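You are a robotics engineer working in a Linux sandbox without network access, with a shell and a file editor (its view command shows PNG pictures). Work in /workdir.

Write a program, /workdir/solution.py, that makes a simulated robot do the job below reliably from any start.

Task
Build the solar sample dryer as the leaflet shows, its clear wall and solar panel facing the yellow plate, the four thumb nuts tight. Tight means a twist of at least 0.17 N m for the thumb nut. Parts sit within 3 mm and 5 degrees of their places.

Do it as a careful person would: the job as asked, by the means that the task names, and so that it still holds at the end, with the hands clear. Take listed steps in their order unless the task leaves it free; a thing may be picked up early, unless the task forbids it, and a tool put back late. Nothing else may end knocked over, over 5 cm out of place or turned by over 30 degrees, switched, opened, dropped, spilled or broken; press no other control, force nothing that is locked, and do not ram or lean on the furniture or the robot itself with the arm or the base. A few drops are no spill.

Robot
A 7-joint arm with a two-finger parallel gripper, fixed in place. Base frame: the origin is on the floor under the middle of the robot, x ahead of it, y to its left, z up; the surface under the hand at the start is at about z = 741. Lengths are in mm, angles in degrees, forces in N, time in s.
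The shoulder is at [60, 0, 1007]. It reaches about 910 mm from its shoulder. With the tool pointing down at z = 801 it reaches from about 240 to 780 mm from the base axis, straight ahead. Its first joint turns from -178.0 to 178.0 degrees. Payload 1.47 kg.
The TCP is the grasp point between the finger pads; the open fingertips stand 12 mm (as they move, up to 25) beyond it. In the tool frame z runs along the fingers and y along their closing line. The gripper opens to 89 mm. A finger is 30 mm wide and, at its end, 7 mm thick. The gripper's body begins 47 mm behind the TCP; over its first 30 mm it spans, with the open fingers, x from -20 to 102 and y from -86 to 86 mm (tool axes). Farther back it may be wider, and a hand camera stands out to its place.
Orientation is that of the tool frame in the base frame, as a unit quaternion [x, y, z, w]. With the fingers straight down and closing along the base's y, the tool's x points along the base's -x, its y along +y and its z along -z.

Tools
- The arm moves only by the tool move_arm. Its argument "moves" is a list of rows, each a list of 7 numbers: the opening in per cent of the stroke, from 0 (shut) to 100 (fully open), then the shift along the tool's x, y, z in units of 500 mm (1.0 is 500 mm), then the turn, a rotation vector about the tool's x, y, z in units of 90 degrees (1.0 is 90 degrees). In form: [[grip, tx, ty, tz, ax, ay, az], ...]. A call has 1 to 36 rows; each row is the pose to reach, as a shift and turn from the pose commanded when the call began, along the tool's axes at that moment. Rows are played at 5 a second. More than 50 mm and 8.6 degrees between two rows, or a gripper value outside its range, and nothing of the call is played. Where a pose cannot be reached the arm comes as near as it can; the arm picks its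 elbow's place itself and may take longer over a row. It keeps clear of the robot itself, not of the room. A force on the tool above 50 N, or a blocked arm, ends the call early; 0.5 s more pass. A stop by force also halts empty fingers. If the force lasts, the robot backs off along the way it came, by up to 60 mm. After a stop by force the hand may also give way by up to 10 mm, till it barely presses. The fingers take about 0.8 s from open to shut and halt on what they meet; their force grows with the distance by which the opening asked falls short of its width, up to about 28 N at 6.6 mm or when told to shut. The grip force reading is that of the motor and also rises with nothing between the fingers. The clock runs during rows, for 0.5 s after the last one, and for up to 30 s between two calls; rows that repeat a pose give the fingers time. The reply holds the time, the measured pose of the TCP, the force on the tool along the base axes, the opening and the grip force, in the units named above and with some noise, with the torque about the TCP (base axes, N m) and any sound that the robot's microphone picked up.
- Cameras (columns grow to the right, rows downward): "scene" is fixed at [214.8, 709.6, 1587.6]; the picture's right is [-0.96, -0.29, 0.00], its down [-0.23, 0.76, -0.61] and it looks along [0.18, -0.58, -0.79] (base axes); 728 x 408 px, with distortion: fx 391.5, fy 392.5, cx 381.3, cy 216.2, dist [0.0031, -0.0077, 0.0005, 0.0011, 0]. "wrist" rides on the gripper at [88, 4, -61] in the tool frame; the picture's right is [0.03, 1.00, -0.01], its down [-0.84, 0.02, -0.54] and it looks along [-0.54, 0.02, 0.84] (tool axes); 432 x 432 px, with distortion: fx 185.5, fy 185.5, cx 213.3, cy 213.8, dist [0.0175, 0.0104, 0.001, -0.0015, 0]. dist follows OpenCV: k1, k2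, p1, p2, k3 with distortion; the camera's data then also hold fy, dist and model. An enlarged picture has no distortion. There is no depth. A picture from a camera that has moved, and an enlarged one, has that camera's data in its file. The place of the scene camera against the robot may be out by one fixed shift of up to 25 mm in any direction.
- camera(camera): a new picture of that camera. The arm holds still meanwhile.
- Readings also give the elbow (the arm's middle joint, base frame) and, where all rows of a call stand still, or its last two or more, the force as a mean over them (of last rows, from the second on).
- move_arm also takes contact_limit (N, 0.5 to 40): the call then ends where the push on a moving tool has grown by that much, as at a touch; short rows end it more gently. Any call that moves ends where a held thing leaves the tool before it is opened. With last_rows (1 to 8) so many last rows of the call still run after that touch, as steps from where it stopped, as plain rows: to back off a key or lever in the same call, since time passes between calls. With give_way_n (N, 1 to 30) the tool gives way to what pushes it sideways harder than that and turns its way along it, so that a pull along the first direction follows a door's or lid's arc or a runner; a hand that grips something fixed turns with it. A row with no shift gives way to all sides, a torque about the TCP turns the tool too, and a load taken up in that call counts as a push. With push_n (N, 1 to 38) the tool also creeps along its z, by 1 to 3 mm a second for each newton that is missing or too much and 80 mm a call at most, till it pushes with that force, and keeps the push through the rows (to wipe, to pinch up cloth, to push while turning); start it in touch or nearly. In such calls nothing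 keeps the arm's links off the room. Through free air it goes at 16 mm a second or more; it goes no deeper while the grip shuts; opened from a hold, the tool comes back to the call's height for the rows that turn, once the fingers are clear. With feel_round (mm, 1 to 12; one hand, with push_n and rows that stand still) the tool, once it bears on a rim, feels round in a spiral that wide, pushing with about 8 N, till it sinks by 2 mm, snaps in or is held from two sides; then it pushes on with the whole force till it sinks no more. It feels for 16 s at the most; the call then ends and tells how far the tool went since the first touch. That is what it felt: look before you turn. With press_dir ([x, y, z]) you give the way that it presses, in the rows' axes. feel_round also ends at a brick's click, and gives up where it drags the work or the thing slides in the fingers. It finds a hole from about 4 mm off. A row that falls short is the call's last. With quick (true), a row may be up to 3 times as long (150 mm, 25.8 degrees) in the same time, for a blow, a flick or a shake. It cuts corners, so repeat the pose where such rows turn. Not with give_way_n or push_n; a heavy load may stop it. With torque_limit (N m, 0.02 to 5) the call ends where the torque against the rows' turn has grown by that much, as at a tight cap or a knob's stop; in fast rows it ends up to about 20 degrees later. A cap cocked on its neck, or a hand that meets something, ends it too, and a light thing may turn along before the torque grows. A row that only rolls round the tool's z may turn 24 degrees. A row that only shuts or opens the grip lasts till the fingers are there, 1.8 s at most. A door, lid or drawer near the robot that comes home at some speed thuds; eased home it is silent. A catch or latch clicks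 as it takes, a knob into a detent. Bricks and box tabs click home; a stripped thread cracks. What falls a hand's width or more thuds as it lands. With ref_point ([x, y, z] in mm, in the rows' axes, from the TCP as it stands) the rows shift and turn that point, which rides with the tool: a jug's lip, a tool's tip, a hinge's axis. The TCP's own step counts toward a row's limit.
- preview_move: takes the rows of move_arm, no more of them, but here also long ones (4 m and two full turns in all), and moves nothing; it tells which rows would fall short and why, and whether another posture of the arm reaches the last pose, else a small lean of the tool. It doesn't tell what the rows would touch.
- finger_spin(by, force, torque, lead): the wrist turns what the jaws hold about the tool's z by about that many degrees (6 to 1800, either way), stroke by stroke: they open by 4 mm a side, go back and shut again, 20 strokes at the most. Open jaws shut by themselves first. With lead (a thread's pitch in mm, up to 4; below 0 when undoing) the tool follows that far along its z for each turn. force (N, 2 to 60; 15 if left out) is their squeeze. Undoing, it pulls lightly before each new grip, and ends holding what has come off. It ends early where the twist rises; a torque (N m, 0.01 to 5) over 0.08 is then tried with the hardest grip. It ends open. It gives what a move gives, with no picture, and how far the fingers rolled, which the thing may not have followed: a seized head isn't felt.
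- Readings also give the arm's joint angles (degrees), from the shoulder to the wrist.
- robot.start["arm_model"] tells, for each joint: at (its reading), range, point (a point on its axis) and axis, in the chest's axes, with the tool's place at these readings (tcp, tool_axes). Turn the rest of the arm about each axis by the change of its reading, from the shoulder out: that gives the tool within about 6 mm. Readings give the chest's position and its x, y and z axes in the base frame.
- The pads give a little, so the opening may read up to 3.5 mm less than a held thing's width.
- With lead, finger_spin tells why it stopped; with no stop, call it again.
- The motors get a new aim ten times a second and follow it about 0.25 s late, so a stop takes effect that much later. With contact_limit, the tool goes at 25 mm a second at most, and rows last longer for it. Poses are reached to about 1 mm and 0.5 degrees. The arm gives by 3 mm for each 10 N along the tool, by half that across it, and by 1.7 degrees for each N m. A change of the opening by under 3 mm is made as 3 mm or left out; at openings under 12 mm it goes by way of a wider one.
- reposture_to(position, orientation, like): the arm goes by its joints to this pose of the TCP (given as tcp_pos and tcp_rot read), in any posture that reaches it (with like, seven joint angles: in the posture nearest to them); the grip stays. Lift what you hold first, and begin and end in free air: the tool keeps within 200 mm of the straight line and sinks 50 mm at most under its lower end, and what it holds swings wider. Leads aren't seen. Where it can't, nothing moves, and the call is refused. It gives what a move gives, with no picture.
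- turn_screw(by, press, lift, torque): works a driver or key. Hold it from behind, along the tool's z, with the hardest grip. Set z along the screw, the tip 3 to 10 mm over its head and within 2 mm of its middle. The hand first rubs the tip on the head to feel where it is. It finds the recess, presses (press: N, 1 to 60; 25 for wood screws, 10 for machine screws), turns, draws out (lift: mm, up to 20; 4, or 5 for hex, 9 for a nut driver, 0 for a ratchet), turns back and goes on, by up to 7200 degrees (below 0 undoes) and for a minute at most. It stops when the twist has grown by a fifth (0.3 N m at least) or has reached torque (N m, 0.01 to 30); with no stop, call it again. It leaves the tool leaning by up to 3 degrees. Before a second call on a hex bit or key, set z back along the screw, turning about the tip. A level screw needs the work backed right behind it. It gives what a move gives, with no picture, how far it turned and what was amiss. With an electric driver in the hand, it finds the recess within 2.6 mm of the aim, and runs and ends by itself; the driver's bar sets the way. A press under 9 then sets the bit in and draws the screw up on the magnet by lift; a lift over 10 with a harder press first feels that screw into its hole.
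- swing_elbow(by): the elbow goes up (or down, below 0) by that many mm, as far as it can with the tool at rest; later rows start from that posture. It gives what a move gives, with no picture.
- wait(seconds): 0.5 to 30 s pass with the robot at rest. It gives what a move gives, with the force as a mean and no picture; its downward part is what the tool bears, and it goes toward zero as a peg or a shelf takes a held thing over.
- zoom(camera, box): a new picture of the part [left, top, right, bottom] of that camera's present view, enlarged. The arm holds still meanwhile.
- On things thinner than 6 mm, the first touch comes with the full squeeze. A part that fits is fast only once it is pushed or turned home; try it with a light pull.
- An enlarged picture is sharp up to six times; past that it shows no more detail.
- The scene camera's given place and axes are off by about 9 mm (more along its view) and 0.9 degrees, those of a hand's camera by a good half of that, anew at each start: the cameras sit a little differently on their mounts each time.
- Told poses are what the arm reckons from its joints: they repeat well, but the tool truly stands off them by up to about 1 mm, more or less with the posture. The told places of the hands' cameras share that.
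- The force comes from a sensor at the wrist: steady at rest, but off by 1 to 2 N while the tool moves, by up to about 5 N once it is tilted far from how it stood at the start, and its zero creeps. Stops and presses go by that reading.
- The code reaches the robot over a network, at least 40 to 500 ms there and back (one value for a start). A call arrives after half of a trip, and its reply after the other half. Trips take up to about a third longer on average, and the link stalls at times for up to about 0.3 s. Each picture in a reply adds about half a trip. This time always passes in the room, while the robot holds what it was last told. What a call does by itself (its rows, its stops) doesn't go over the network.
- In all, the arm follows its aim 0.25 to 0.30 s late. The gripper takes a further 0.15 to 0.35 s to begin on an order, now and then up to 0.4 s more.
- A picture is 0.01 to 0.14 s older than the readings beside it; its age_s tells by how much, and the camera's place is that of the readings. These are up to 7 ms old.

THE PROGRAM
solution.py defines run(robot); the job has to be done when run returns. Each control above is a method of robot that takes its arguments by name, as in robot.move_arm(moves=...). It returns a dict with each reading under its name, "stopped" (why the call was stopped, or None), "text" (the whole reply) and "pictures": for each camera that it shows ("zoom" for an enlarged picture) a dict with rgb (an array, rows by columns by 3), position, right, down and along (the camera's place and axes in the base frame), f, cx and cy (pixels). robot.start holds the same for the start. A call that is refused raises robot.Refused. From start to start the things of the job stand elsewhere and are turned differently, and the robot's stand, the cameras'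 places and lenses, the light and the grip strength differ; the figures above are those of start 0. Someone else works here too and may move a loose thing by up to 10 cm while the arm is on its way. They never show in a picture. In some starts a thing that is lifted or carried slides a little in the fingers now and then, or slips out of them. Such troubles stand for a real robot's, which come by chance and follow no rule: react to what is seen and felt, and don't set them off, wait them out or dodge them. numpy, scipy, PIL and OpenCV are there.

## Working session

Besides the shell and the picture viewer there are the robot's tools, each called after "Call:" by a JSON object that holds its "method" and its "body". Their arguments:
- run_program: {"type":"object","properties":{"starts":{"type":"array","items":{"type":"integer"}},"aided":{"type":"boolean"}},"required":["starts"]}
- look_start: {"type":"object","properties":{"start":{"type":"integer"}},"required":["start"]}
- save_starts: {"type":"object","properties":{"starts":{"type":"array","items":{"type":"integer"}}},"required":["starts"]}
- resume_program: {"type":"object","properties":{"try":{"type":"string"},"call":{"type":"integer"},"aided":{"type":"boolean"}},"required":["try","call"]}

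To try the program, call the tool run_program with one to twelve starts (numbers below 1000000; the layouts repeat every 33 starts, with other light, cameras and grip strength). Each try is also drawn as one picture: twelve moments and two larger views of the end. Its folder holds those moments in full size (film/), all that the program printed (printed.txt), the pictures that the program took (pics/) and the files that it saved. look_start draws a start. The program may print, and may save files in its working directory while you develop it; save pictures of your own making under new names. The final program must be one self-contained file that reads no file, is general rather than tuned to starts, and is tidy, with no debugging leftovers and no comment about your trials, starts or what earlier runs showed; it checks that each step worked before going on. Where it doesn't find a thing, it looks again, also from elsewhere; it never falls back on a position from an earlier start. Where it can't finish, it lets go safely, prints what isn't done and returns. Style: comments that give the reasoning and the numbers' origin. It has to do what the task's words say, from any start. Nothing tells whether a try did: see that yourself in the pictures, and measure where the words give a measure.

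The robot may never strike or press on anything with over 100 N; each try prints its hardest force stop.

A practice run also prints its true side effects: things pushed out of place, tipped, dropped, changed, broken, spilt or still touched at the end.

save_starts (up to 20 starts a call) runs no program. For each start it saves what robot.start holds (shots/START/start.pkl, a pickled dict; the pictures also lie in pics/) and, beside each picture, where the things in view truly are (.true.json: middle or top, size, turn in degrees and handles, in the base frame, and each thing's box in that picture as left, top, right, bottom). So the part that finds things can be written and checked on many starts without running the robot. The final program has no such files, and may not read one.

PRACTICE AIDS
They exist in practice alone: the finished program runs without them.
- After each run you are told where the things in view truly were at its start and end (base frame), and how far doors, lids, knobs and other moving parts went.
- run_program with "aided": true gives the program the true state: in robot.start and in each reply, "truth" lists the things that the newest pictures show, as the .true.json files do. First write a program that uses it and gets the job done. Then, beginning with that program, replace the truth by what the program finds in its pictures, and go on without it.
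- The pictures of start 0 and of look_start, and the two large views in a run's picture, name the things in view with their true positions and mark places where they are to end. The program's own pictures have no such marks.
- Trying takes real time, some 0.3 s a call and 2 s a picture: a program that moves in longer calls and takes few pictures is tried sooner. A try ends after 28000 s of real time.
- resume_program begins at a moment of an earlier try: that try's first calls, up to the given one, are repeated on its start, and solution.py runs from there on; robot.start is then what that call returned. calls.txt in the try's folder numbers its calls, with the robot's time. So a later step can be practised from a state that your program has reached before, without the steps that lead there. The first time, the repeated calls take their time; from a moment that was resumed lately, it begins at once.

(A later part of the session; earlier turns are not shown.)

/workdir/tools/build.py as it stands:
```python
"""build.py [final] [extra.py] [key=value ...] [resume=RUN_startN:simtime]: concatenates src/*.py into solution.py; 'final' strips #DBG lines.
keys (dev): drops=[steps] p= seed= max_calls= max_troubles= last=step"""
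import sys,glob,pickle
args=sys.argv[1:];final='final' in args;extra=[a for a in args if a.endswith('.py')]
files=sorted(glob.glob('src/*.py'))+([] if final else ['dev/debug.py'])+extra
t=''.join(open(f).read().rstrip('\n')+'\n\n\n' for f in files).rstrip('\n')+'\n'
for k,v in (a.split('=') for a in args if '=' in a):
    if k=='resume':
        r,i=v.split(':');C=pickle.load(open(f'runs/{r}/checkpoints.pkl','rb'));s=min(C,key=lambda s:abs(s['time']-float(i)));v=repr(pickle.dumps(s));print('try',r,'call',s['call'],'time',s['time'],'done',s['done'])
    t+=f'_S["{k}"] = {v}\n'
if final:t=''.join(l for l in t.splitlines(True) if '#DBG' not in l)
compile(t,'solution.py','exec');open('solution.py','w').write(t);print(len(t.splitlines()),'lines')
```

```bash
cd /workdir && cat src/j_job.py; cat dev/debug.py
```

```text
# The leaflet's steps: the part, its seat on the base, and the heights over the seat of the rims
# that it has to pass. A nut first comes to rest where the thread begins.
THREAD = 5.8
STEPS = [*[("post", shift(x, y, POCKET_FLOOR), [ROD_TOP - POCKET_FLOOR, DECK - POCKET_FLOOR]) for x, y in RODS],
         ("black wall", shift(0, 65, DECK), [EAVES - DECK]),
         *[("louvred wall", shift(x, 0, DECK) @ turn(z=90), [EAVES - DECK]) for x in (-85, 85)],
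         *[("screen", shift(z=z), [EAVES - z]) for z in (DECK, DECK + SCREEN_HEIGHT)],
         ("clear wall", shift(0, -65, DECK), [EAVES - DECK]),
         ("roof", shift(z=EAVES), [ROD_TOP - EAVES]),
         *[("nut", shift(x, y, ROOF_TOP + THREAD), [ROD_TOP - ROOF_TOP - THREAD]) for x, y in RODS],
         ("fan", shift(z=ROOF_TOP), [14]),
         ("mast", shift(0, MAST_Y, ROOF_TOP), [20]),
         ("panel", shift(0, MAST_Y, ROOF_TOP + MAST_LENGTH - PANEL_BORE), [PANEL_BORE])]
# The rods have play in the roof, and the mast in its socket, so their tips are measured on their
# own: the shape, and its height over the seat of the part that goes onto it.
PINS = {"nut": ("rod", ROD_TOP - ROOF_TOP - THREAD), "panel": ("mast", PANEL_BORE - MAST_LENGTH)}
TIGHT = 0.28  # N m: the 0.17 asked for, with a margin for the sensor's drift


class Job(Scout):
    def __init__(self, robot):
        super().__init__(robot)
        self.planner = None
        self.carry, self.origin = None, None  # of the held part
        self.suspect = None  # a place where things may no longer be as they were seen
        self.to_do = list(STEPS)

    # ----- taking hold -----

    def look_closely(self, thing, tool):
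        """Measures a thing from two places on the way down to its grasp."""
        views = []
        for aside, height in ((45, 110), (0, 25)):
            self.hover(sidestep(thing.pose @ tool, aside), height)
            views.append(self.cameras.view("wrist", thing.skin, 18))
            before = copy.copy(thing)
            self.world.refit(thing, views, 10, 8)
            matches = [self.world.agreement(thing, [view]).match for view in views]
            log("look", thing.name, to_twist(inv(before.pose) @ thing.pose).round(1), np.array(matches))  #DBG
            if matches[-1] < max(Finder.FOUND, 0.5 * matches[0]):
                show("gone " + thing.name, views, [thing])  #DBG
                self.finder.doubted.append(before)
                self.world.things.remove(thing)
                raise Trouble(f"the {thing.name} is not where it was seen", thing.middle)
        show("pick " + thing.name, views[-1:], [thing])  #DBG

    def reach_round(self, *way):
        """Brings the open fingers down round a part. Near the end they may touch the floor."""
        for poses in (way, way[len(way) // 2:]):  # a jerk of the arm can feel like a touch
            self.move(list(poses), contact_limit=6)
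            if gap(way[-1], self.arm.pose)[0] < 2.5:
                return
            log("met", to_twist(inv(way[-1]) @ self.arm.pose), self.arm.force, self.arm.reply["stopped"])  #DBG
        raise Trouble("the fingers met something", way[-1][:3, 3])

    def edge_in(self, thing, grip, play):
        """The way round a part that is nearly as wide as the fingers open: one finger goes down
        beside it first and pushes it into line, and then the other one swings down."""
        ways = []
        for side in (-1, 1):
            tip = [0, side * STROKE / 2, fingertip(STROKE)]
            ways.append([grip @ shift(0, side * (y - play / 2), z) @ about(tip, turn(x=side * tilt))
                         for y, z, tilt in ((3, -15, 7), (3, -1, 7), (-1.5, -1, 7), (-2.5, -1, 0), (-2.5, 0, 0))])
        return min(ways, key=lambda way: strain(way[1])**4 + min(
            9, self.planner.crowding(way[1], STROKE, self.world.besides(thing))))

    def pick(self, thing, carry):
        arm, play = self.arm, carry.openings[0] - carry.width
        arm.opening = carry.openings[0]
        self.look_closely(thing, carry.tool)
        grip = thing.pose @ carry.tool
        self.reach_round(*[withdrawn(grip, 25), grip] if play > 5 else self.edge_in(thing, grip, play))
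        arm.set_opening(0)
        arm.rest()
        log("width", arm.width, carry.width, arm.force)  #DBG
        if not max(carry.width - 4.5, 0.5) < arm.width < carry.width + 1.5:  # the pads give by up to 3.5 mm
            arm.set_opening(carry.openings[0])
            raise Trouble(f"the fingers did not shut squarely on the {thing.name}", thing.middle)
        # The pads centre and align the part; along them it stays where it was.
        x, _, z = (inv(arm.pose) @ grip)[:3, 3]
        self.held, self.hold, self.held_width = thing, shift(x, 0, z) @ inv(carry.tool), arm.width
        self.carry, self.origin = carry, Place(None, thing.pose, [20])
        if 0.02 < abs(grip[2, 1]) < 0.15:  # leaning in its slot, a part would jam as it is drawn out
            foot = thing.skin[thing.skin[:, 2] < thing.skin[:, 2].min() + 16].mean(0)
            self.move([about(foot, turn_onto(grip[:3, 1], grip[:3, 1] * [1, 1, 0])) @ arm.aim])
        clear = raised(arm.aim, 25)
        for size in (0.8, 1.5, 2.5):
            if self.move([clear], contact_limit=9):
                return
            log("caught", arm.force, arm.torque)  #DBG
            self.move([shift(x, y, 1) @ arm.aim for x, y in circling(size)])
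        self.release()
        raise Trouble(f"the {thing.name} is caught", thing.middle)

    def release(self):
        self.part_with()
        self.arm.set_opening(self.carry.openings[1])
        self.arm.rest()
        self.arm.line(withdrawn(self.arm.aim, 25), 9)

    # ----- putting down -----

    def views_of(self, part, host):
        """Pictures of a part and its host's neighbourhood, on which the host is fitted anew."""
        points = part.skin
        if host:
            near = np.linalg.norm(host.skin[:, :2] - part.middle[:2], axis=1) < part.shape.radius + 40
            points = np.r_[points, host.skin[near]]
        views = [self.cameras.view(camera, points, 10) for camera in self.eyes]
        if part is self.held:
            part.pose = self.arm.pose @ self.hold
        if host:
            before = host.pose  #DBG
            seen = self.world.refit(host, views, 4, 2)
            log("host", to_twist(inv(before) @ host.pose)[[0, 1, 2, 5]].round(1), np.array(seen[:2]))  #DBG
            if seen.match < Finder.EXPECTED:
                show("host gone", views, [part, host])  #DBG
                raise Trouble(f"the {host.name} is not where it was", host.middle)
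        return views

    def sight(self, place):
        """Measures how the part lies in the fingers, where it may have slid, and where its host is."""
        part, world, arm = self.held, self.world, self.arm
        part.pose = arm.pose @ self.hold
        views = self.views_of(part, world.named(place.host)[0] if place.host else None)
        self.move([arm.aim])  # a fresh reading of the grip
        pads = part.pose @ inv(self.hold) @ shift(z=fingertip(arm.width) - 10)
        others, slides = world.round_about(part), ticks(18, 1.5)
        poses = variations(part.pose, pads, slides, [0], slides, [0], ticks(14, np.degrees(1.6 / part.shape.radius)), [0])
        fits = []
        for start in (part.pose, best_of(part.shape, views, poses, part.pose, others, 1.5)):
            x, _ = fit_edges(part.shape, views, lambda x, _: pads @ from_twist(x) @ inv(pads) @ start,
                             (1, 0.3, 1, 0.3, 1.5, 0.3), others)
            pose = pads @ from_twist(x) @ inv(pads) @ start
            fits.append((agreement(part.shape, pose, views, others).match, pose))
        match, pose = fits[int(fits[1][0] > fits[0][0] + 0.03)]
        log("hold", to_twist(inv(pads) @ pose @ inv(part.pose) @ pads).round(1), fits[0][0], fits[1][0])  #DBG
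        self.hold, part.pose = self.hold @ inv(part.pose) @ pose, pose
        show("over " + part.name, views, [part] + world.named(place.host))  #DBG
        if match < Finder.EXPECTED:
            raise Trouble(f"the {part.name} lies askew in the fingers", part.middle)
        return views

    def pin_offset(self, seat, views):
        """How far the tip that the held part goes onto stands off its due place, in the base's axes."""
        if seat.host != "base" or self.held.name not in PINS:
            return np.zeros(2)
        (name, height), base = PINS[self.held.name], self.world.dryer
        pin, foot = self.world.shapes[name], shift(*seat.pose[:3, 3] + height * self.world.scale * UP)
        x, share = fit_edges(pin, views, lambda x, _: base.pose @ foot @ from_twist(x),
                             (0.7, 0.7, 0.1, 1.5, 1.5, 1.5), self.held.boxes, (2, 1.2, 0.8, 0.5))
        tip = pin.skin[:, 2].max() * UP
        log("pin", x, share); show("pin", views, [Thing(name, pin, base.pose @ foot @ from_twist(x))])  #DBG
        return apply(from_twist(x), tip)[:2] * (share > 0.2)

    def over(self, place, height):
        """The tool pose that holds the part so high over a place."""
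        return raised(self.planner.where(place), height) @ inv(self.hold)

    def height_over(self, place):
        return (self.arm.pose @ self.hold - self.planner.where(place))[2] @ np.r_[self.held.shape.middle, 1]

    def descend(self, place):
        """Lowers the part until it touches. A stop takes 0.25 s, in which a fast hand would push
        the part through the fingers, so near the rims it goes by rows of 1.2 mm."""
        height, poses = self.height_over(place), []
        while height > -3:
            height -= max(1.2, min([30] + [height - rim - 3 for rim in [*place.rims, 0] if height > rim - 3]))
            poses.append(self.over(place, height))
        self.move(poses, contact_limit=3.5)
        log("down", to_twist(inv(self.planner.where(place)) @ self.arm.pose @ self.hold).round(1), self.arm.force)  #DBG

    def rub(self, place, size):
        """Presses lightly and circles. A post's foot is moved by tilting it, as its rod guides its top."""
        pressed = self.over(place, self.height_over(place) - 1.2)
        tilting = self.held.name == "post" and self.height_over(place) < 20
        self.move([(about(pressed[:3, 3], turn(0.8 * x, 0.8 * y)) if tilting else shift(x, y)) @ pressed
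                   for x, y in circling(size)])

    def put(self, place):
        """Sets the held part down at a place and lets go."""
        # Let go on the tip of its pin, or beside it, a part would fall off.
        delicate = self.held.name in PINS and place.host
        for retry in ((0, 0), (0, 0), (1.2, 0), (-1.2, 0), (0, 1.2), (0, -1.2)):
            self.travel(self.over(place, place.rims[0] + 25))
            aimed = place._replace(pose=shift(*self.pin_offset(place, self.sight(place)) + retry) @ place.pose)
            self.move(straight(self.arm.aim, self.over(aimed, place.rims[0] + 12), 8))
            for size in (0.9, 1.2, 1.6, None):
                self.descend(aimed)
                height = self.height_over(place)
                if (size == 1.2 and 2.5 < height < 14) or (delicate and height < 2.5):
                    self.sight(place)  # it may have slid in the fingers
                if delicate and self.height_over(place) < -2.8:
                    break  # nothing bears it
                # A nut stands only 3 mm higher on the rod's tip; a rub settles a doubtful case.
                if self.height_over(place) < (1.2 if delicate and size == 0.9 else 2.3 if place.host else 8):
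                    self.move([raised(self.arm.aim, 0.5)])
                    return self.release()
                if size:
                    self.rub(aimed, size)
            self.move([self.over(aimed, max(place.rims[0], self.height_over(place)) + 5)], contact_limit=9)
        raise Trouble(f"the {self.held.name} does not go in", self.held.middle)

    def put_back(self):
        """Empties the hand: where the part came from, or else on whatever lies below it."""
        try:
            if self.held:
                self.put(self.origin)
        except Trouble:
            if self.held:
                self.arm.line(raised(self.arm.aim, self.world.bench - self.arm.aim[2, 3]), contact_limit=4)
                self.release()

    def sits(self, part, seat):
        pose = self.planner.where(seat)
        if part.name == "nut":  # anywhere along the thread
            pose = raised(pose, np.clip(part.pose[2, 3] - pose[2, 3], -THREAD, 1))
        distance, angle = part.off(pose)
        log("sits", part.name, to_twist(inv(pose) @ part.pose).round(1), distance, angle)  #DBG
        return distance < 2.7 and angle < (10 if part.name == "nut" else 4)

    def look_at_placed(self, part):
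        # Seen edge-on, a wall doesn't show its height.
        self.hover(sidestep(self.arm.aim, 70 * part.name.endswith("wall")), 20)
        views = self.views_of(part, self.world.dryer)
        seen = self.world.refit(part, views)
        log("placed", np.array(seen)); show("sits " + part.name, views, [part, self.world.dryer])  #DBG
        if seen.match < Finder.EXPECTED:
            raise Trouble(f"the {part.name} does not show where it was let go", part.middle)

    # ----- the nuts -----

    def grip_nut(self, pose):
        """Brings the open fingers round a nut on its rod, as upright as the arm can reach.
        Returns how far the tool leans."""
        world, bearing = self.world, bearing_of(pose[:3, 3])[0]
        options = [(lean, Grasp(turn(z=bearing), 24.4 * world.scale, 3.5, lean))
                   for lean in sorted(range(-20, 31, 5), key=abs)]
        lean, grasp = next((option for option in options if effort(shift(*pose[:3, 3]) @ option[1].tool, 10) < 0.8),
                           options[-1])
        self.arm.opening = grasp.width + 15
        self.hover(shift(*pose[:3, 3]) @ grasp.tool, 20)
        self.reach_round(shift(*pose[:3, 3]) @ grasp.tool)
        return lean

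    def run_down_leaning(self, axis):
        """finger_spin turns about the tool's axis. A leaning tool has to swing about the rod's."""
        arm, middle, opening = self.arm, self.arm.aim, self.arm.opening
        angles = [a for a in range(60, -61, -10) if strain(about(axis, turn(z=a)) @ middle) < 1]
        for _ in range(3000 // max(angles[0] - angles[-1], 30)):
            stroke = [about(axis, shift(z=(a - angles[0]) / 360) @ turn(z=a)) @ middle for a in angles]  # pitch 1 mm
            arm.play(stroke[::-1])
            arm.set_opening(0)
            free = arm.play(stroke, quick=True, torque_limit=0.12)
            arm.set_opening(opening)
            if not free:
                break
            middle = raised(middle, (angles[-1] - angles[0]) / 360)
        arm.play([middle])

    def tighten(self, pose):
        """Turns the nut at that pose until the wrist feels the twist that is asked for."""
        arm = self.arm
        if abs(self.grip_nut(pose)) > 0:
            self.run_down_leaning(pose[:3, 3])
        for _ in range(5):  # a call ends after about three of the six turns
            reply = arm.note(self.robot.finger_spin(by=1800, force=15, torque=TIGHT, lead=1))
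            log("spin", reply["stopped"], reply.get("fingers rolled"), arm.torque, [l for l in reply["text"].splitlines() if "sound" in l or "heard" in l])  #DBG
            if reply["stopped"]:
                break
        arm.aim = arm.pose
        arm.set_opening(arm.opening)
        arm.line(withdrawn(arm.aim, 20), 9)
        if "rose to the torque" not in (reply["stopped"] or ""):
            raise Trouble("a nut did not come tight", pose[:3, 3])

    def screw_down(self, nut, seat):
        """Tightens a nut that rests on its rod, and returns its final seat."""
        self.tighten(raised(self.planner.where(seat), nut.pose[2, 3] - self.planner.where(seat)[2, 3]))
        seat = seat._replace(pose=raised(seat.pose, -THREAD * self.world.scale))
        nut.pose = self.planner.where(seat)
        self.look_at_placed(nut)
        log("nut down", np.array(nut.off(self.planner.where(seat))))  #DBG
        if nut.off(self.planner.where(seat))[0] > 2.7:
            raise Trouble("a nut is tight but not down on the roof", nut.middle)
        return seat

    # ----- the whole job -----

    def fit_part(self, name, seat):
        """Does the next thing that a part needs, and tells whether it is now built in."""
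        world, goal = self.world, self.planner.where(seat)
        parts = sorted(world.named(name), key=lambda part: (  # a fallen one may lie in the others' way
            abs(part.pose[2, 2]) > 0.98 and part.skin[:, 2].min() < world.bench + 8,
            np.linalg.norm(part.middle - goal[:3, 3])))
        part = parts[0]
        if part.off(goal)[0] > 10 or not self.sits(part, seat):
            part, move = next(((p, m) for p in parts if (m := self.planner.next_move(p, seat))), (part, None))
            if move is None:
                raise Trouble(f"the {name} can't be got at", part.middle)
            self.planner.tried.append(move.path[0] if isinstance(move, Shove) else part.pose @ move.tool)
            if isinstance(move, Shove):
                self.shove(part, move)
                return False
            self.pick(part, move)
            self.put(move.place)
            if move.place.host != "base":
                return False
            self.look_at_placed(part)
            if not self.sits(part, seat):
                raise Trouble(f"the {name} does not sit right", part.middle)
        world.join(part, (self.screw_down(part, seat) if name == "nut" else seat).pose)
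        return True

    def make_room(self):
        """Sets aside a part that lies too near the base, and tells whether no more do."""
        for part in self.world.named("screen", "nut", "fan", "mast", "panel"):
            if len(self.planner.tried) < 6 and (move := self.planner.move_aside(part)):
                self.planner.tried.append(part.pose @ move.tool)
                self.pick(part, move)
                self.put(move.place)
                return False
        return True

    def shove(self, part, shove):
        path = inv(part.pose) @ shove.path  # it rides with the part, so that a close look corrects it
        self.arm.opening = STROKE
        self.look_closely(part, path[0])
        self.arm.set_opening(0)
        self.hover(part.pose @ path[0], 10)
        self.reach_round(part.pose @ path[0])
        self.move(list(part.pose @ path), contact_limit=10)
        log("shoved", part.name, self.arm.force, self.arm.reply["stopped"])  #DBG
        self.move([shift(*shove.poses[-1][:3, :3] @ (6 * shove.back)) @ self.arm.aim], contact_limit=10)
        self.world.things.remove(part)
        self.move(straight(self.arm.aim, eased(self.arm.aim, self.arm.aim[2, 3] + 100), 20))
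        self.suspect = apply(shove.poses[-1], part.shape.middle)

    def persist(self, action, *needed):
        """Repeats an action until it is done, taking stock after each trouble."""
        last = "it took too many moves"
        for _ in range(20):
            checkpoint(self)  #DBG
            try:
                if self.suspect is not None and self.planner:
                    point, self.suspect = self.suspect, None
                    self.look_round(point)
                self.search(needed)
                self.raise_elbow()
                if action() is not False:
                    return
            except (Trouble, self.robot.Refused) as trouble:
                troubled(trouble)  #DBG
                last, self.suspect = str(trouble), getattr(trouble, "where", None)
                self.retries += 1
                self.put_back()
                self.arm.line(eased(self.arm.aim, self.world.bench + 200), 20)
        raise Hopeless(last)

    def build(self):
        world = self.world
        self.persist(self.calibrate_hand_camera)
        self.persist(self.survey)
        self.planner = Planner(world, self.cameras)
        self.persist(self.calibrate_scene_camera, "base")
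        self.persist(self.make_room, "base")
        self.follow_leaflet()

    def follow_leaflet(self):
        world = self.world
        while self.to_do:
            name, pose, rims = self.to_do[0]
            log("STEP", name)  #DBG
            seat = Place("base", scaled(pose, world.scale), [rim * world.scale for rim in rims])
            self.persist(lambda: self.fit_part(name, seat), name, "base")
            if name == "nut" and not world.wanted["nut"]:
                for x, y in RODS:  # tightening one nut may have eased another
                    self.persist(lambda: self.tighten(world.dryer.pose @ scaled(shift(x, y, ROOF_TOP), world.scale)), "base")
            self.to_do.pop(0)
            self.planner.tried.clear()
        self.hover(self.arm.aim, 80)


def run(robot):
    robot = Recorder(robot)  #DBG
    job = Job(robot)
    resume(job)  #DBG
    try:
        job.build()
        print("The dryer is built and its four nuts are tight.")
    except (Hopeless, Trouble, robot.Refused) as reason:
        left = ", ".join(name for name, _, _ in job.to_do) or "clearing the hand"
        print(f"Stopped, as {reason}. Not done: {left}.")
    print(" " * 3000)  #DBG
np.set_printoptions(precision=2, suppress=True, linewidth=200)
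import pickle, time as _time
_S = {'n': 0, 'job': None, 'truth': []}
def log(*a):
    j = _S['job']
    print('%6.1f' % (j.arm.reply['time'] if j else 0), *[round(float(x), 2) if isinstance(x, (float, np.floating)) else x for x in a])
def note_truth(r):
    for t in r.get('truth', []):
        _S['truth'] = [u for u in _S['truth'] if u['name'] != t['name'] or np.linalg.norm(np.subtract(u['centre'], t['centre'])) > 15] + [t]
def show(tag, views, items):
    for v in views:
        im = cv2.resize(v.rgb[..., ::-1], None, fx=2, fy=2, interpolation=cv2.INTER_CUBIC)
        im = (255 * (im / 255) ** .75).astype(np.uint8)
        for k, t in enumerate(items):
            oth = [b for u in items if u is not t for b in u.boxes]
            for p in v.edges(t.shape, t.pose, oth)[1]:
                cv2.circle(im, tuple(np.rint(((p + .5) * 2 - .5) * 16).astype(int)), 14, [(0, 0, 255), (0, 255, 0), (255, 0, 255)][k % 3], -1, cv2.LINE_AA, 4)
        _S['n'] += 1
        cv2.imwrite('d%03d_%s.jpg' % (_S['n'], tag.replace(' ', '_')), im)
class Recorder:
    """Counts the calls."""
    def __init__(s, robot):
        s.robot, s.start, s.Refused = robot, robot.start, robot.Refused
        if 'resume' in _S:
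            s.start = {**s.start, 'pictures': {k: {**v, 'rgb': np.zeros(v['shape'])} for k, v in pickle.loads(_S['resume'])['lenses'].items()}}
            if 'tcp_pos' not in s.start: s.start = {**robot.wait(seconds=.5), 'pictures': s.start['pictures']}
    def __getattr__(s, name):
        def call(**kw):
            _S['calls'] = _S.get('calls', 0) + 1
            return getattr(s.robot, name)(**kw)
        return call
def state_of(j):
    w = j.world; g = j.finder.let_go
    return dict(scale=w.scale, bench=w.bench, things=[(t.name, t.pose) for t in w.things], corr=dict(j.cameras.correction), mount=j.cameras.mount,
                done=sum(KIT.values()) - sum(w.wanted.values()), eyes=list(j.eyes), aim=j.arm.aim, opening=j.arm.opening, call=_S.get('calls', 0), truth=_S['truth'],
                suspect=j.suspect, let_go=g and (g.name, g.pose), time=j.arm.reply['time'], ground=j.planner and j.planner.ground,
                lenses={k: {**{q: v[q] for q in ('position', 'right', 'down', 'along', 'f', 'cx', 'cy')}, 'shape': v['rgb'].shape} for k, v in j.cameras.lenses.items()})
def world_from(s, w=None):
    w = w or World(); w.set_sizes(s['scale'], s['bench']); w.things = [Thing(n, w.shapes[n], p) for n, p in s['things']]
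    for n, p, _ in STEPS[:s['done']]:
        w.things.append(Thing(n, w.shapes[n], p)); w.join(w.things[-1], scaled(raised(p, -THREAD * (n == 'nut')), w.scale))
    return w
def keep(tag, j, views):
    _S['k'] = _S.get('k', 0) + 1; log('keep', _S['k'], tag)
    pickle.dump((state_of(j), [(v.rgb, v.pose, v.f, v.centre, v.robot, v.doubt) for v in views]), open('k%02d_%s.pkl' % (_S['k'], tag), 'wb'))
def checkpoint(j):
    _S.setdefault('cp', []).append(state_of(j)); pickle.dump(_S['cp'], open('checkpoints.pkl', 'wb'))
    if _S.get('calls', 0) - _S.get('calls0', 0) > _S.get('max_calls', 1200) or _S.get('troubles', 0) > _S.get('max_troubles', 8) or len(STEPS) - len(j.to_do) >= _S.get('last', 99):
        raise Hopeless('DEV CAP')
def troubled(t):
    log('TROUBLE', t); _S['troubles'] = _S.get('troubles', 0) + ('slipped' not in str(t))
def sabotage(j, path):
    """Lets go of the part on purpose, somewhere on the way, once in each of the listed steps."""
    k = len(STEPS) - len(j.to_do)
    if j.held and k in _S.get('drops', []):
        _S['drops'].remove(k); rng = np.random.default_rng(int(j.world.scale * 1e6) + k + _S.get('seed', 0))
        if rng.random() > _S.get('p', 1): return
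        path = [j.arm.aim] + path; path = [p for a, b in zip(path, path[1:]) if gap(a, b)[0] > 1 for p in straight(a, b, 5)]
        n = rng.integers(len(path)); j.move(path[:n][::-6][::-1]); log('SABOTAGE', j.held.name, n, len(path))
        j.arm.set_opening(min(STROKE, j.held_width + 10)); j.arm.rest(); j.move = j.move
        part = j.part_with(); j.world.things.remove(part)
        raise Trouble(f"the {part.name} slipped out", part.middle)
def resume(j):
    if 'resume' in _S:
        s = pickle.loads(_S['resume']); w = world_from(s, j.world); c = j.cameras
        c.correction, c.mount, c.mounts = s['corr'], s['mount'], [s['mount']] * 40
        j.eyes, j.suspect, j.to_do, j.arm.aim, j.arm.opening = s['eyes'], s['suspect'], j.to_do[s['done']:], s['aim'], s['opening']
        if s['let_go']: j.finder.let_go = Thing(s['let_go'][0], w.shapes[s['let_go'][0]], s['let_go'][1])
        j.planner = Planner(w, c); j.planner.ground = s['ground']; j.build = j.follow_leaflet; _S['calls'] = _S['calls0'] = s['call']
```

```bash
cd /workdir && python tools/build.py && cat tools/sm.sh tools/lg.sh && df -h /workdir | tail -1 && du -sh runs
```

```text
2227 lines
#!/bin/bash
# sm.sh RUN : troubles and endings
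for d in runs/$1_start*; do echo "== $d"; grep -E "TROUBLE|SABOT|Stopped|is built|Error|Traceback|shoved" $d/printed.txt | sed -E 's/ +/ /g' | cut -c1-150; done
#!/bin/bash
# lg.sh run start from to : compact log lines between two sim times
awk -v a=$3 -v b=$4 '$1+0>=a && $1+0<=b && $1 ~ /^[0-9.]+$/' runs/$1_start$2/printed.txt | sed -E 's/np.float64//g; s/array//g; s/ +/ /g; s/\[ /[/g; s/ \]/]/g; s/[(),]//g; s/-?0\. /0 /g; s/\. / /g; s/\.\]/]/g; s/; the commanded pose is now the measured one//' | cut -c1-${5:-170}
/dev/vda        252G  3.8G   78G   5% /
2.0G	runs
```

Call:
{"method": "run_program", "body": {"starts": [1,5,13,16,17,18,19,41,48,43], "aided": true}}

```text
start 1: the program ran to its end; ended at 2063 s after 799 calls; force stops 0; side effects: none; picture: runs/025_start1/film.png
truly, at the start (base frame, mm): dryer base middle [493.0, 299.0, 802.0], turned -45.0 degrees; grooved post middle [380.0, 151.0, 786.0], turned 140.0 degrees; grooved post middle [463.0, 106.0, 786.0], turned -150.0 degrees; grooved post middle [619.0, 199.0, 786.0], turned 27.0 degrees; grooved post middle [420.0, 77.0, 786.0], turned -44.0 degrees; louvred wall middle [354.0, 460.0, 787.0], turned -47.0 degrees; louvred wall middle [379.0, 483.0, 787.0], turned -47.0 degrees; clear wall middle [403.0, 506.0, 787.0], turned -47.0 degrees; black wall middle [428.0, 530.0, 787.0], turned -47.0 degrees; drying screen middle [247.0, 341.0, 759.0], turned -35.0 degrees; drying screen middle [122.0, 504.0, 759.0], turned -136.0 degrees; dryer roof middle [592.0, 1.0, 754.0], turned 138.0 degrees; dryer fan middle [773.0, 186.0, 755.0], turned 40.0 degrees; square mast middle [772.0, -67.0, 782.0], turned -47.0 degrees; solar panel middle [780.0, 72.0, 763.0], turned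 -92.0 degrees; thumb nut middle [351.0, 380.0, 748.0], turned -112.0 degrees
truly, at the end (base frame, mm): dryer base middle [492.0, 298.0, 802.0], turned -45.0 degrees; grooved post middle [393.0, 312.0, 802.0], turned -135.0 degrees; grooved post middle [592.0, 284.0, 802.0], turned 45.0 degrees; grooved post middle [504.0, 198.0, 802.0], turned -45.0 degrees; louvred wall middle [548.0, 241.0, 804.0], turned -135.0 degrees; clear wall middle [448.0, 256.0, 804.0], turned 134.0 degrees; drying screen middle [492.0, 299.0, 780.0], turned -45.0 degrees; drying screen middle [492.0, 299.0, 816.0], turned 134.0 degrees; dryer roof middle [492.0, 298.0, 859.0], turned -46.0 degrees; dryer fan middle [492.0, 298.0, 866.0], turned 45.0 degrees; square mast middle [533.0, 337.0, 888.0], turned -46.0 degrees; solar panel middle [532.0, 336.0, 928.0], turned -46.0 degrees; thumb nut middle [479.0, 398.0, 859.0], turned 37.0 degrees; thumb nut middle [392.0, 312.0, 859.0], turned -66.0 degrees; thumb nut middle [505.0, 198.0, 859.0], turned 15.0 degrees; thumb nut middle [592.0, 284.0, 859.0], turned 143.0 degrees

start 5: the program ran to its end; ended at 1736 s after 609 calls; force stops 0; side effects: none; picture: runs/025_start5/film.png
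truly, at the start (base frame, mm): dryer base middle [376.0, 337.0, 805.0], turned -40.0 degrees; grooved post middle [423.0, 484.0, 790.0], turned -157.0 degrees; grooved post middle [293.0, 226.0, 790.0], turned 93.0 degrees; grooved post middle [222.0, 438.0, 790.0], turned -21.0 degrees; grooved post middle [680.0, 118.0, 790.0], turned 33.0 degrees; louvred wall middle [209.0, 521.0, 790.0], turned -40.0 degrees; louvred wall middle [231.0, 547.0, 790.0], turned -40.0 degrees; clear wall middle [252.0, 572.0, 790.0], turned -40.0 degrees; black wall middle [274.0, 597.0, 790.0], turned -40.0 degrees; drying screen middle [157.0, 351.0, 763.0], turned -50.0 degrees; drying screen middle [-12.0, 505.0, 763.0], turned 171.0 degrees; dryer roof middle [566.0, 200.0, 758.0], turned -33.0 degrees; dryer fan middle [311.0, 175.0, 759.0], turned 88.0 degrees; square mast middle [682.0, 44.0, 786.0], turned -40.0 degrees; solar panel middle [742.0, 259.0, 767.0], turned 153.0 degrees; thumb nut middle [213.0, 244.0, 752.0], turned -45.0 degrees
truly, at the end (base frame, mm): dryer base middle [374.0, 337.0, 805.0], turned -40.0 degrees; grooved post middle [472.0, 332.0, 805.0], turned -131.0 degrees; grooved post middle [275.0, 343.0, 805.0], turned 140.0 degrees; grooved post middle [394.0, 241.0, 805.0], turned 49.0 degrees; louvred wall middle [433.0, 286.0, 807.0], turned -131.0 degrees; clear wall middle [335.0, 292.0, 807.0], turned 140.0 degrees; drying screen middle [374.0, 338.0, 784.0], turned -41.0 degrees; drying screen middle [373.0, 338.0, 819.0], turned -41.0 degrees; dryer roof middle [374.0, 337.0, 861.0], turned -40.0 degrees; dryer fan middle [374.0, 337.0, 868.0], turned 139.0 degrees; square mast middle [410.0, 380.0, 889.0], turned 49.0 degrees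; solar panel middle [410.0, 379.0, 928.0], turned -41.0 degrees; thumb nut middle [275.0, 343.0, 861.0], turned -73.0 degrees; thumb nut middle [395.0, 241.0, 861.0], turned -172.0 degrees; thumb nut middle [353.0, 434.0, 861.0], turned -45.0 degrees; thumb nut middle [473.0, 332.0, 861.0], turned 118.0 degrees

start 13: the program ran to its end; ended at 1634 s after 558 calls; force stops 0; side effects: none; picture: runs/025_start13/film.png
truly, at the start (base frame, mm): dryer base middle [482.0, -5.0, 798.0], turned -81.0 degrees; grooved post middle [647.0, 54.0, 782.0], turned -79.0 degrees; grooved post middle [603.0, -121.0, 782.0], turned 113.0 degrees; grooved post middle [690.0, 7.0, 782.0], turned 79.0 degrees; grooved post middle [614.0, -54.0, 782.0], turned -64.0 degrees; louvred wall middle [494.0, 265.0, 782.0], turned -88.0 degrees; louvred wall middle [529.0, 266.0, 782.0], turned -88.0 degrees; clear wall middle [599.0, 268.0, 782.0], turned -88.0 degrees; black wall middle [564.0, 267.0, 782.0], turned -88.0 degrees; drying screen middle [317.0, 254.0, 754.0], turned -87.0 degrees; drying screen middle [405.0, 447.0, 754.0], turned 120.0 degrees; dryer roof middle [414.0, -243.0, 748.0], turned -103.0 degrees; dryer fan middle [577.0, -263.0, 749.0], turned -164.0 degrees; square mast middle [485.0, -395.0, 778.0], turned -101.0 degrees; solar panel middle [539.0, -476.0, 757.0], turned -158.0 degrees; thumb nut middle [401.0, 224.0, 742.0], turned -22.0 degrees
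truly, at the end (base frame, mm): dryer base middle [481.0, -4.0, 798.0], turned -81.0 degrees; grooved post middle [406.0, 68.0, 798.0], turned -171.0 degrees; grooved post middle [432.0, -96.0, 798.0], turned 99.0 degrees; grooved post middle [557.0, -77.0, 798.0], turned -83.0 degrees; louvred wall middle [494.0, -86.0, 800.0], turned -171.0 degrees; clear wall middle [419.0, -13.0, 800.0], turned 99.0 degrees; drying screen middle [482.0, -4.0, 775.0], turned 99.0 degrees; drying screen middle [482.0, -4.0, 812.0], turned -81.0 degrees; dryer roof middle [482.0, -4.0, 857.0], turned -81.0 degrees; dryer fan middle [482.0, -3.0, 864.0], turned -171.0 degrees; square mast middle [540.0, 6.0, 887.0], turned -81.0 degrees; solar panel middle [539.0, 6.0, 928.0], turned -81.0 degrees; thumb nut middle [531.0, 87.0, 857.0], turned 161.0 degrees; thumb nut middle [557.0, -77.0, 857.0], turned -124.0 degrees; thumb nut middle [406.0, 68.0, 857.0], turned -65.0 degrees; thumb nut middle [432.0, -96.0, 857.0], turned -163.0 degrees

start 16: the program ran to its end; ended at 1835 s after 608 calls; force stops 0; side effects: none; picture: runs/025_start16/film.png
truly, at the start (base frame, mm): dryer base middle [283.0, 469.0, 801.0], turned -36.0 degrees; grooved post middle [391.0, 541.0, 785.0], turned -127.0 degrees; grooved post middle [539.0, 159.0, 785.0], turned 173.0 degrees; grooved post middle [106.0, 371.0, 785.0], turned 116.0 degrees; grooved post middle [730.0, 265.0, 785.0], turned -103.0 degrees; louvred wall middle [72.0, 633.0, 786.0], turned -33.0 degrees; louvred wall middle [91.0, 662.0, 786.0], turned -33.0 degrees; clear wall middle [109.0, 690.0, 786.0], turned -33.0 degrees; black wall middle [128.0, 718.0, 786.0], turned -33.0 degrees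; drying screen middle [37.0, 482.0, 759.0], turned -122.0 degrees; drying screen middle [-112.0, 678.0, 759.0], turned 40.0 degrees; dryer roof middle [430.0, 257.0, 753.0], turned -41.0 degrees; dryer fan middle [681.0, 511.0, 754.0], turned 117.0 degrees; square mast middle [601.0, 219.0, 782.0], turned -33.0 degrees; solar panel middle [689.0, 360.0, 758.0], turned -13.0 degrees; thumb nut middle [188.0, 387.0, 747.0], turned 0.0 degrees
truly, at the end (base frame, mm): dryer base middle [282.0, 469.0, 801.0], turned -37.0 degrees; grooved post middle [382.0, 470.0, 801.0], turned -129.0 degrees; grooved post middle [181.0, 468.0, 801.0], turned -126.0 degrees; grooved post middle [255.0, 566.0, 801.0], turned 55.0 degrees; grooved post middle [309.0, 372.0, 801.0], turned -38.0 degrees; louvred wall middle [345.0, 421.0, 803.0], turned -127.0 degrees; clear wall middle [245.0, 420.0, 803.0], turned -37.0 degrees; drying screen middle [282.0, 469.0, 815.0], turned 143.0 degrees; dryer roof middle [282.0, 469.0, 858.0], turned -37.0 degrees; dryer fan middle [282.0, 470.0, 865.0], turned -127.0 degrees; square mast middle [315.0, 515.0, 887.0], turned -37.0 degrees; solar panel middle [315.0, 514.0, 926.0], turned -36.0 degrees; thumb nut middle [255.0, 566.0, 858.0], turned -68.0 degrees; thumb nut middle [181.0, 468.0, 858.0], turned -25.0 degrees; thumb nut middle [382.0, 470.0, 858.0], turned -100.0 degrees; thumb nut middle [309.0, 372.0, 858.0], turned 169.0 degrees

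start 17: the program ran to its end; ended at 1627 s after 651 calls; force stops 0; side effects: none; picture: runs/025_start17/film.png
truly, at the start (base frame, mm): dryer base middle [417.0, 385.0, 804.0], turned 50.0 degrees; grooved post middle [548.0, 300.0, 788.0], turned 106.0 degrees; grooved post middle [676.0, 129.0, 788.0], turned -25.0 degrees; grooved post middle [291.0, 146.0, 788.0], turned 160.0 degrees; grooved post middle [607.0, 42.0, 788.0], turned -51.0 degrees; louvred wall middle [264.0, 539.0, 788.0], turned -54.0 degrees; louvred wall middle [292.0, 560.0, 788.0], turned -54.0 degrees; clear wall middle [321.0, 581.0, 788.0], turned -54.0 degrees; black wall middle [350.0, 602.0, 788.0], turned -54.0 degrees; drying screen middle [168.0, 493.0, 759.0], turned 27.0 degrees; drying screen middle [47.0, 702.0, 759.0], turned 36.0 degrees; dryer roof middle [476.0, 23.0, 753.0], turned -51.0 degrees; dryer fan middle [610.0, 242.0, 754.0], turned -17.0 degrees; square mast middle [615.0, -34.0, 784.0], turned -54.0 degrees; solar panel middle [776.0, 55.0, 763.0], turned -126.0 degrees; thumb nut middle [190.0, 278.0, 748.0], turned -44.0 degrees
truly, at the end (base frame, mm): dryer base middle [414.0, 385.0, 804.0], turned 51.0 degrees; grooved post middle [416.0, 491.0, 804.0], turned 141.0 degrees; grooved post middle [412.0, 280.0, 804.0], turned 52.0 degrees; grooved post middle [311.0, 360.0, 804.0], turned 141.0 degrees; grooved post middle [516.0, 411.0, 804.0], turned -39.0 degrees; louvred wall middle [362.0, 319.0, 806.0], turned 142.0 degrees; clear wall middle [463.0, 345.0, 806.0], turned -128.0 degrees; black wall middle [363.0, 425.0, 806.0], turned -129.0 degrees; drying screen middle [413.0, 385.0, 781.0], turned 51.0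 degrees; dryer roof middle [413.0, 385.0, 864.0], turned 51.0 degrees; dryer fan middle [413.0, 386.0, 871.0], turned 51.0 degrees; square mast middle [367.0, 422.0, 894.0], turned -38.0 degrees; solar panel middle [368.0, 421.0, 936.0], turned 51.0 degrees; thumb nut middle [311.0, 360.0, 864.0], turned 94.0 degrees; thumb nut middle [516.0, 411.0, 864.0], turned 92.0 degrees; thumb nut middle [416.0, 491.0, 864.0], turned 34.0 degrees

start 18: the program ran to its end; ended at 1649 s after 579 calls; force stops 0; side effects: none; picture: runs/025_start18/film.png
truly, at the start (base frame, mm): dryer base middle [461.0, 32.0, 805.0], turned 10.0 degrees; grooved post middle [561.0, -68.0, 788.0], turned -128.0 degrees; grooved post middle [604.0, 7.0, 788.0], turned 23.0 degrees; grooved post middle [565.0, -156.0, 788.0], turned 47.0 degrees; grooved post middle [657.0, -94.0, 788.0], turned -47.0 degrees; louvred wall middle [462.0, 300.0, 789.0], turned -82.0 degrees; louvred wall middle [497.0, 304.0, 789.0], turned -82.0 degrees; clear wall middle [532.0, 309.0, 789.0], turned -82.0 degrees; black wall middle [567.0, 314.0, 789.0], turned -82.0 degrees; drying screen middle [351.0, 227.0, 760.0], turned -65.0 degrees; drying screen middle [333.0, 432.0, 760.0], turned 116.0 degrees; dryer roof middle [408.0, -236.0, 754.0], turned 105.0 degrees; dryer fan middle [660.0, -176.0, 755.0], turned -13.0 degrees; square mast middle [498.0, -372.0, 784.0], turned -82.0 degrees; solar panel middle [617.0, -438.0, 764.0], turned -148.0 degrees; thumb nut middle [650.0, 49.0, 749.0], turned 165.0 degrees
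truly, at the end (base frame, mm): dryer base middle [460.0, 32.0, 805.0], turned 10.0 degrees; grooved post middle [367.0, 80.0, 805.0], turned -78.0 degrees; grooved post middle [531.0, 109.0, 805.0], turned 8.0 degrees; grooved post middle [389.0, -45.0, 805.0], turned 99.0 degrees; louvred wall middle [378.0, 19.0, 806.0], turned 99.0 degrees; black wall middle [450.0, 95.0, 806.0], turned -170.0 degrees; drying screen middle [461.0, 32.0, 819.0], turned 10.0 degrees; dryer roof middle [461.0, 32.0, 864.0], turned 10.0 degrees; dryer fan middle [461.0, 32.0, 871.0], turned 10.0 degrees; square mast middle [451.0, 90.0, 894.0], turned 10.0 degrees; solar panel middle [451.0, 89.0, 935.0], turned 10.0 degrees; thumb nut middle [531.0, 109.0, 864.0], turned -58.0 degrees; thumb nut middle [553.0, -16.0, 864.0], turned -69.0 degrees; thumb nut middle [367.0, 80.0, 864.0], turned -98.0 degrees; thumb nut middle [390.0, -45.0, 864.0], turned -9.0 degrees; leaflet middle [822.0, 96.0, 871.0], turned -77.0 degrees

start 19: the program ran to its end; ended at 1494 s after 572 calls; force stops 0; side effects: none; picture: runs/025_start19/film.png
truly, at the start (base frame, mm): dryer base middle [498.0, -40.0, 805.0], turned -90.0 degrees; grooved post middle [315.0, 88.0, 789.0], turned -71.0 degrees; grooved post middle [306.0, -105.0, 789.0], turned -4.0 degrees; grooved post middle [576.0, -258.0, 789.0], turned 175.0 degrees; grooved post middle [373.0, -566.0, 789.0], turned 21.0 degrees; louvred wall middle [509.0, 205.0, 789.0], turned -96.0 degrees; louvred wall middle [543.0, 202.0, 789.0], turned -96.0 degrees; clear wall middle [577.0, 198.0, 789.0], turned -96.0 degrees; black wall middle [611.0, 194.0, 789.0], turned -96.0 degrees; drying screen middle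 [373.0, 223.0, 762.0], turned 162.0 degrees; drying screen middle [481.0, 425.0, 762.0], turned 147.0 degrees; dryer roof middle [374.0, -273.0, 756.0], turned -86.0 degrees; dryer fan middle [628.0, -70.0, 757.0], turned -121.0 degrees; square mast middle [382.0, -455.0, 785.0], turned -96.0 degrees; solar panel middle [562.0, -460.0, 765.0], turned -172.0 degrees; thumb nut middle [233.0, -268.0, 750.0], turned 80.0 degrees
truly, at the end (base frame, mm): dryer base middle [498.0, -40.0, 805.0], turned -90.0 degrees; grooved post middle [436.0, 41.0, 805.0], turned 0.0 degrees; grooved post middle [560.0, -120.0, 805.0], turned 178.0 degrees; grooved post middle [437.0, -120.0, 805.0], turned 92.0 degrees; louvred wall middle [497.0, -120.0, 806.0], turned -180.0 degrees; clear wall middle [436.0, -40.0, 806.0], turned 90.0 degrees; drying screen middle [498.0, -39.0, 783.0], turned 90.0 degrees; drying screen middle [497.0, -39.0, 818.0], turned 90.0 degrees; dryer roof middle [498.0, -40.0, 862.0], turned -90.0 degrees; dryer fan middle [498.0, -40.0, 869.0], turned -90.0 degrees; square mast middle [555.0, -39.0, 891.0], turned 0.0 degrees; solar panel middle [553.0, -39.0, 931.0], turned -90.0 degrees; thumb nut middle [437.0, -120.0, 862.0], turned -44.0 degrees; thumb nut middle [559.0, 41.0, 862.0], turned 106.0 degrees; thumb nut middle [436.0, 41.0, 862.0], turned -18.0 degrees; thumb nut middle [560.0, -120.0, 862.0], turned -176.0 degrees

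start 41: the program ran to its end; ended at 2083 s after 766 calls; force stops 0; side effects: none; picture: runs/025_start41/film.png
truly, at the start (base frame, mm): dryer base middle [505.0, 309.0, 808.0], turned -42.0 degrees; grooved post middle [648.0, 341.0, 791.0], turned -28.0 degrees; grooved post middle [432.0, 145.0, 791.0], turned -11.0 degrees; grooved post middle [632.0, 174.0, 791.0], turned -81.0 degrees; grooved post middle [749.0, 24.0, 791.0], turned 170.0 degrees; louvred wall middle [384.0, 520.0, 792.0], turned -57.0 degrees; louvred wall middle [414.0, 540.0, 792.0], turned -57.0 degrees; clear wall middle [444.0, 559.0, 792.0], turned -57.0 degrees; black wall middle [475.0, 578.0, 792.0], turned -57.0 degrees; drying screen middle [295.0, 412.0, 763.0], turned -67.0 degrees; drying screen middle [285.0, 689.0, 763.0], turned -105.0 degrees; dryer roof middle [563.0, 15.0, 757.0], turned -48.0 degrees; dryer fan middle [713.0, 155.0, 758.0], turned -158.0 degrees; square mast middle [699.0, -74.0, 787.0], turned -57.0 degrees; solar panel middle [831.0, -43.0, 763.0], turned -64.0 degrees; thumb nut middle [316.0, 217.0, 751.0], turned -178.0 degrees
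truly, at the end (base frame, mm): dryer base middle [505.0, 308.0, 808.0], turned -42.0 degrees; grooved post middle [611.0, 299.0, 808.0], turned -44.0 degrees; grooved post middle [399.0, 317.0, 808.0], turned -41.0 degrees; grooved post middle [524.0, 203.0, 808.0], turned -134.0 degrees; louvred wall middle [567.0, 251.0, 810.0], turned -132.0 degrees; clear wall middle [463.0, 260.0, 810.0], turned 138.0 degrees; drying screen middle [506.0, 308.0, 785.0], turned 138.0 degrees; drying screen middle [505.0, 308.0, 823.0], turned 138.0 degrees; dryer roof middle [505.0, 308.0, 868.0], turned -42.0 degrees; dryer fan middle [505.0, 308.0, 875.0], turned -132.0 degrees; square mast middle [545.0, 352.0, 899.0], turned -42.0 degrees; solar panel middle [544.0, 350.0, 941.0], turned -42.0 degrees; thumb nut middle [485.0, 413.0, 868.0], turned 108.0 degrees; thumb nut middle [611.0, 299.0, 868.0], turned 90.0 degrees; thumb nut middle [524.0, 203.0, 868.0], turned -29.0 degrees; thumb nut middle [399.0, 317.0, 868.0], turned -90.0 degrees

start 48: the program ran to its end; ended at 1759 s after 665 calls; force stops 0; side effects: none; picture: runs/025_start48/film.png
truly, at the start (base frame, mm): dryer base middle [564.0, 227.0, 806.0], turned -66.0 degrees; grooved post middle [871.0, 101.0, 789.0], turned -165.0 degrees; grooved post middle [476.0, -40.0, 789.0], turned 124.0 degrees; grooved post middle [755.0, 177.0, 789.0], turned 81.0 degrees; grooved post middle [625.0, -216.0, 789.0], turned -28.0 degrees; louvred wall middle [414.0, 430.0, 790.0], turned -54.0 degrees; louvred wall middle [443.0, 450.0, 790.0], turned -54.0 degrees; clear wall middle [471.0, 470.0, 790.0], turned -54.0 degrees; black wall middle [499.0, 491.0, 790.0], turned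 -54.0 degrees; drying screen middle [324.0, 310.0, 762.0], turned -24.0 degrees; drying screen middle [272.0, 630.0, 762.0], turned 135.0 degrees; dryer roof middle [629.0, -66.0, 756.0], turned -35.0 degrees; dryer fan middle [799.0, 70.0, 757.0], turned 57.0 degrees; square mast middle [759.0, -147.0, 785.0], turned -54.0 degrees; solar panel middle [895.0, -172.0, 765.0], turned 12.0 degrees; thumb nut middle [427.0, 87.0, 750.0], turned 40.0 degrees
truly, at the end (base frame, mm): dryer base middle [564.0, 227.0, 806.0], turned -66.0 degrees; grooved post middle [473.0, 276.0, 806.0], turned 113.0 degrees; grooved post middle [655.0, 177.0, 806.0], turned 112.0 degrees; grooved post middle [539.0, 126.0, 806.0], turned 24.0 degrees; louvred wall middle [598.0, 152.0, 807.0], turned -156.0 degrees; drying screen middle [564.0, 226.0, 820.0], turned 113.0 degrees; dryer roof middle [564.0, 227.0, 864.0], turned -66.0 degrees; dryer fan middle [564.0, 227.0, 871.0], turned 114.0 degrees; square mast middle [617.0, 251.0, 894.0], turned 24.0 degrees; solar panel middle [616.0, 250.0, 935.0], turned -66.0 degrees; thumb nut middle [473.0, 276.0, 864.0], turned 79.0 degrees; thumb nut middle [540.0, 126.0, 864.0], turned -116.0 degrees; thumb nut middle [655.0, 177.0, 864.0], turned -146.0 degrees; leaflet middle [723.0, 446.0, 872.0], turned -51.0 degrees

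start 43: the program ran to its end; ended at 2124 s after 770 calls; force stops 0; side effects: none; picture: runs/025_start43/film.png
truly, at the start (base frame, mm): dryer base middle [528.0, -204.0, 791.0], turned 173.0 degrees; grooved post middle [354.0, -190.0, 775.0], turned -61.0 degrees; grooved post middle [575.0, -344.0, 775.0], turned 84.0 degrees; grooved post middle [678.0, -376.0, 775.0], turned -86.0 degrees; grooved post middle [308.0, -297.0, 775.0], turned 99.0 degrees; louvred wall middle [510.0, 92.0, 776.0], turned -90.0 degrees; louvred wall middle [543.0, 92.0, 776.0], turned -90.0 degrees; clear wall middle [610.0, 92.0, 776.0], turned -90.0 degrees; black wall middle [576.0, 92.0, 776.0], turned -90.0 degrees; drying screen middle [331.0, 69.0, 749.0], turned 98.0 degrees; drying screen middle [383.0, 324.0, 749.0], turned 23.0 degrees; dryer roof middle [406.0, -404.0, 743.0], turned 68.0 degrees; dryer fan middle [573.0, -496.0, 744.0], turned 117.0 degrees; square mast middle [453.0, -578.0, 772.0], turned -90.0 degrees; solar panel middle [390.0, -640.0, 752.0], turned 9.0 degrees; thumb nut middle [320.0, -153.0, 738.0], turned 90.0 degrees
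truly, at the end (base frame, mm): dryer base middle [527.0, -204.0, 791.0], turned 173.0 degrees; grooved post middle [441.0, -254.0, 791.0], turned -7.0 degrees; grooved post middle [598.0, -273.0, 791.0], turned 83.0 degrees; grooved post middle [456.0, -134.0, 791.0], turned 173.0 degrees; louvred wall middle [448.0, -193.0, 793.0], turned 83.0 degrees; black wall middle [519.0, -263.0, 793.0], turned 173.0 degrees; drying screen middle [526.0, -203.0, 805.0], turned -7.0 degrees; dryer roof middle [527.0, -204.0, 847.0], turned 173.0 degrees; dryer fan middle [527.0, -204.0, 854.0], turned 173.0 degrees; square mast middle [521.0, -259.0, 876.0], turned -8.0 degrees; solar panel middle [521.0, -258.0, 915.0], turned 173.0 degrees; thumb nut middle [442.0, -254.0, 847.0], turned -138.0 degrees; thumb nut middle [598.0, -273.0, 847.0], turned 115.0 degrees; thumb nut middle [457.0, -134.0, 847.0], turned -132.0 degrees; thumb nut middle [613.0, -154.0, 847.0], turned -161.0 degrees; leaflet middle [804.0, -54.0, 855.0], turned -108.0 degrees
```

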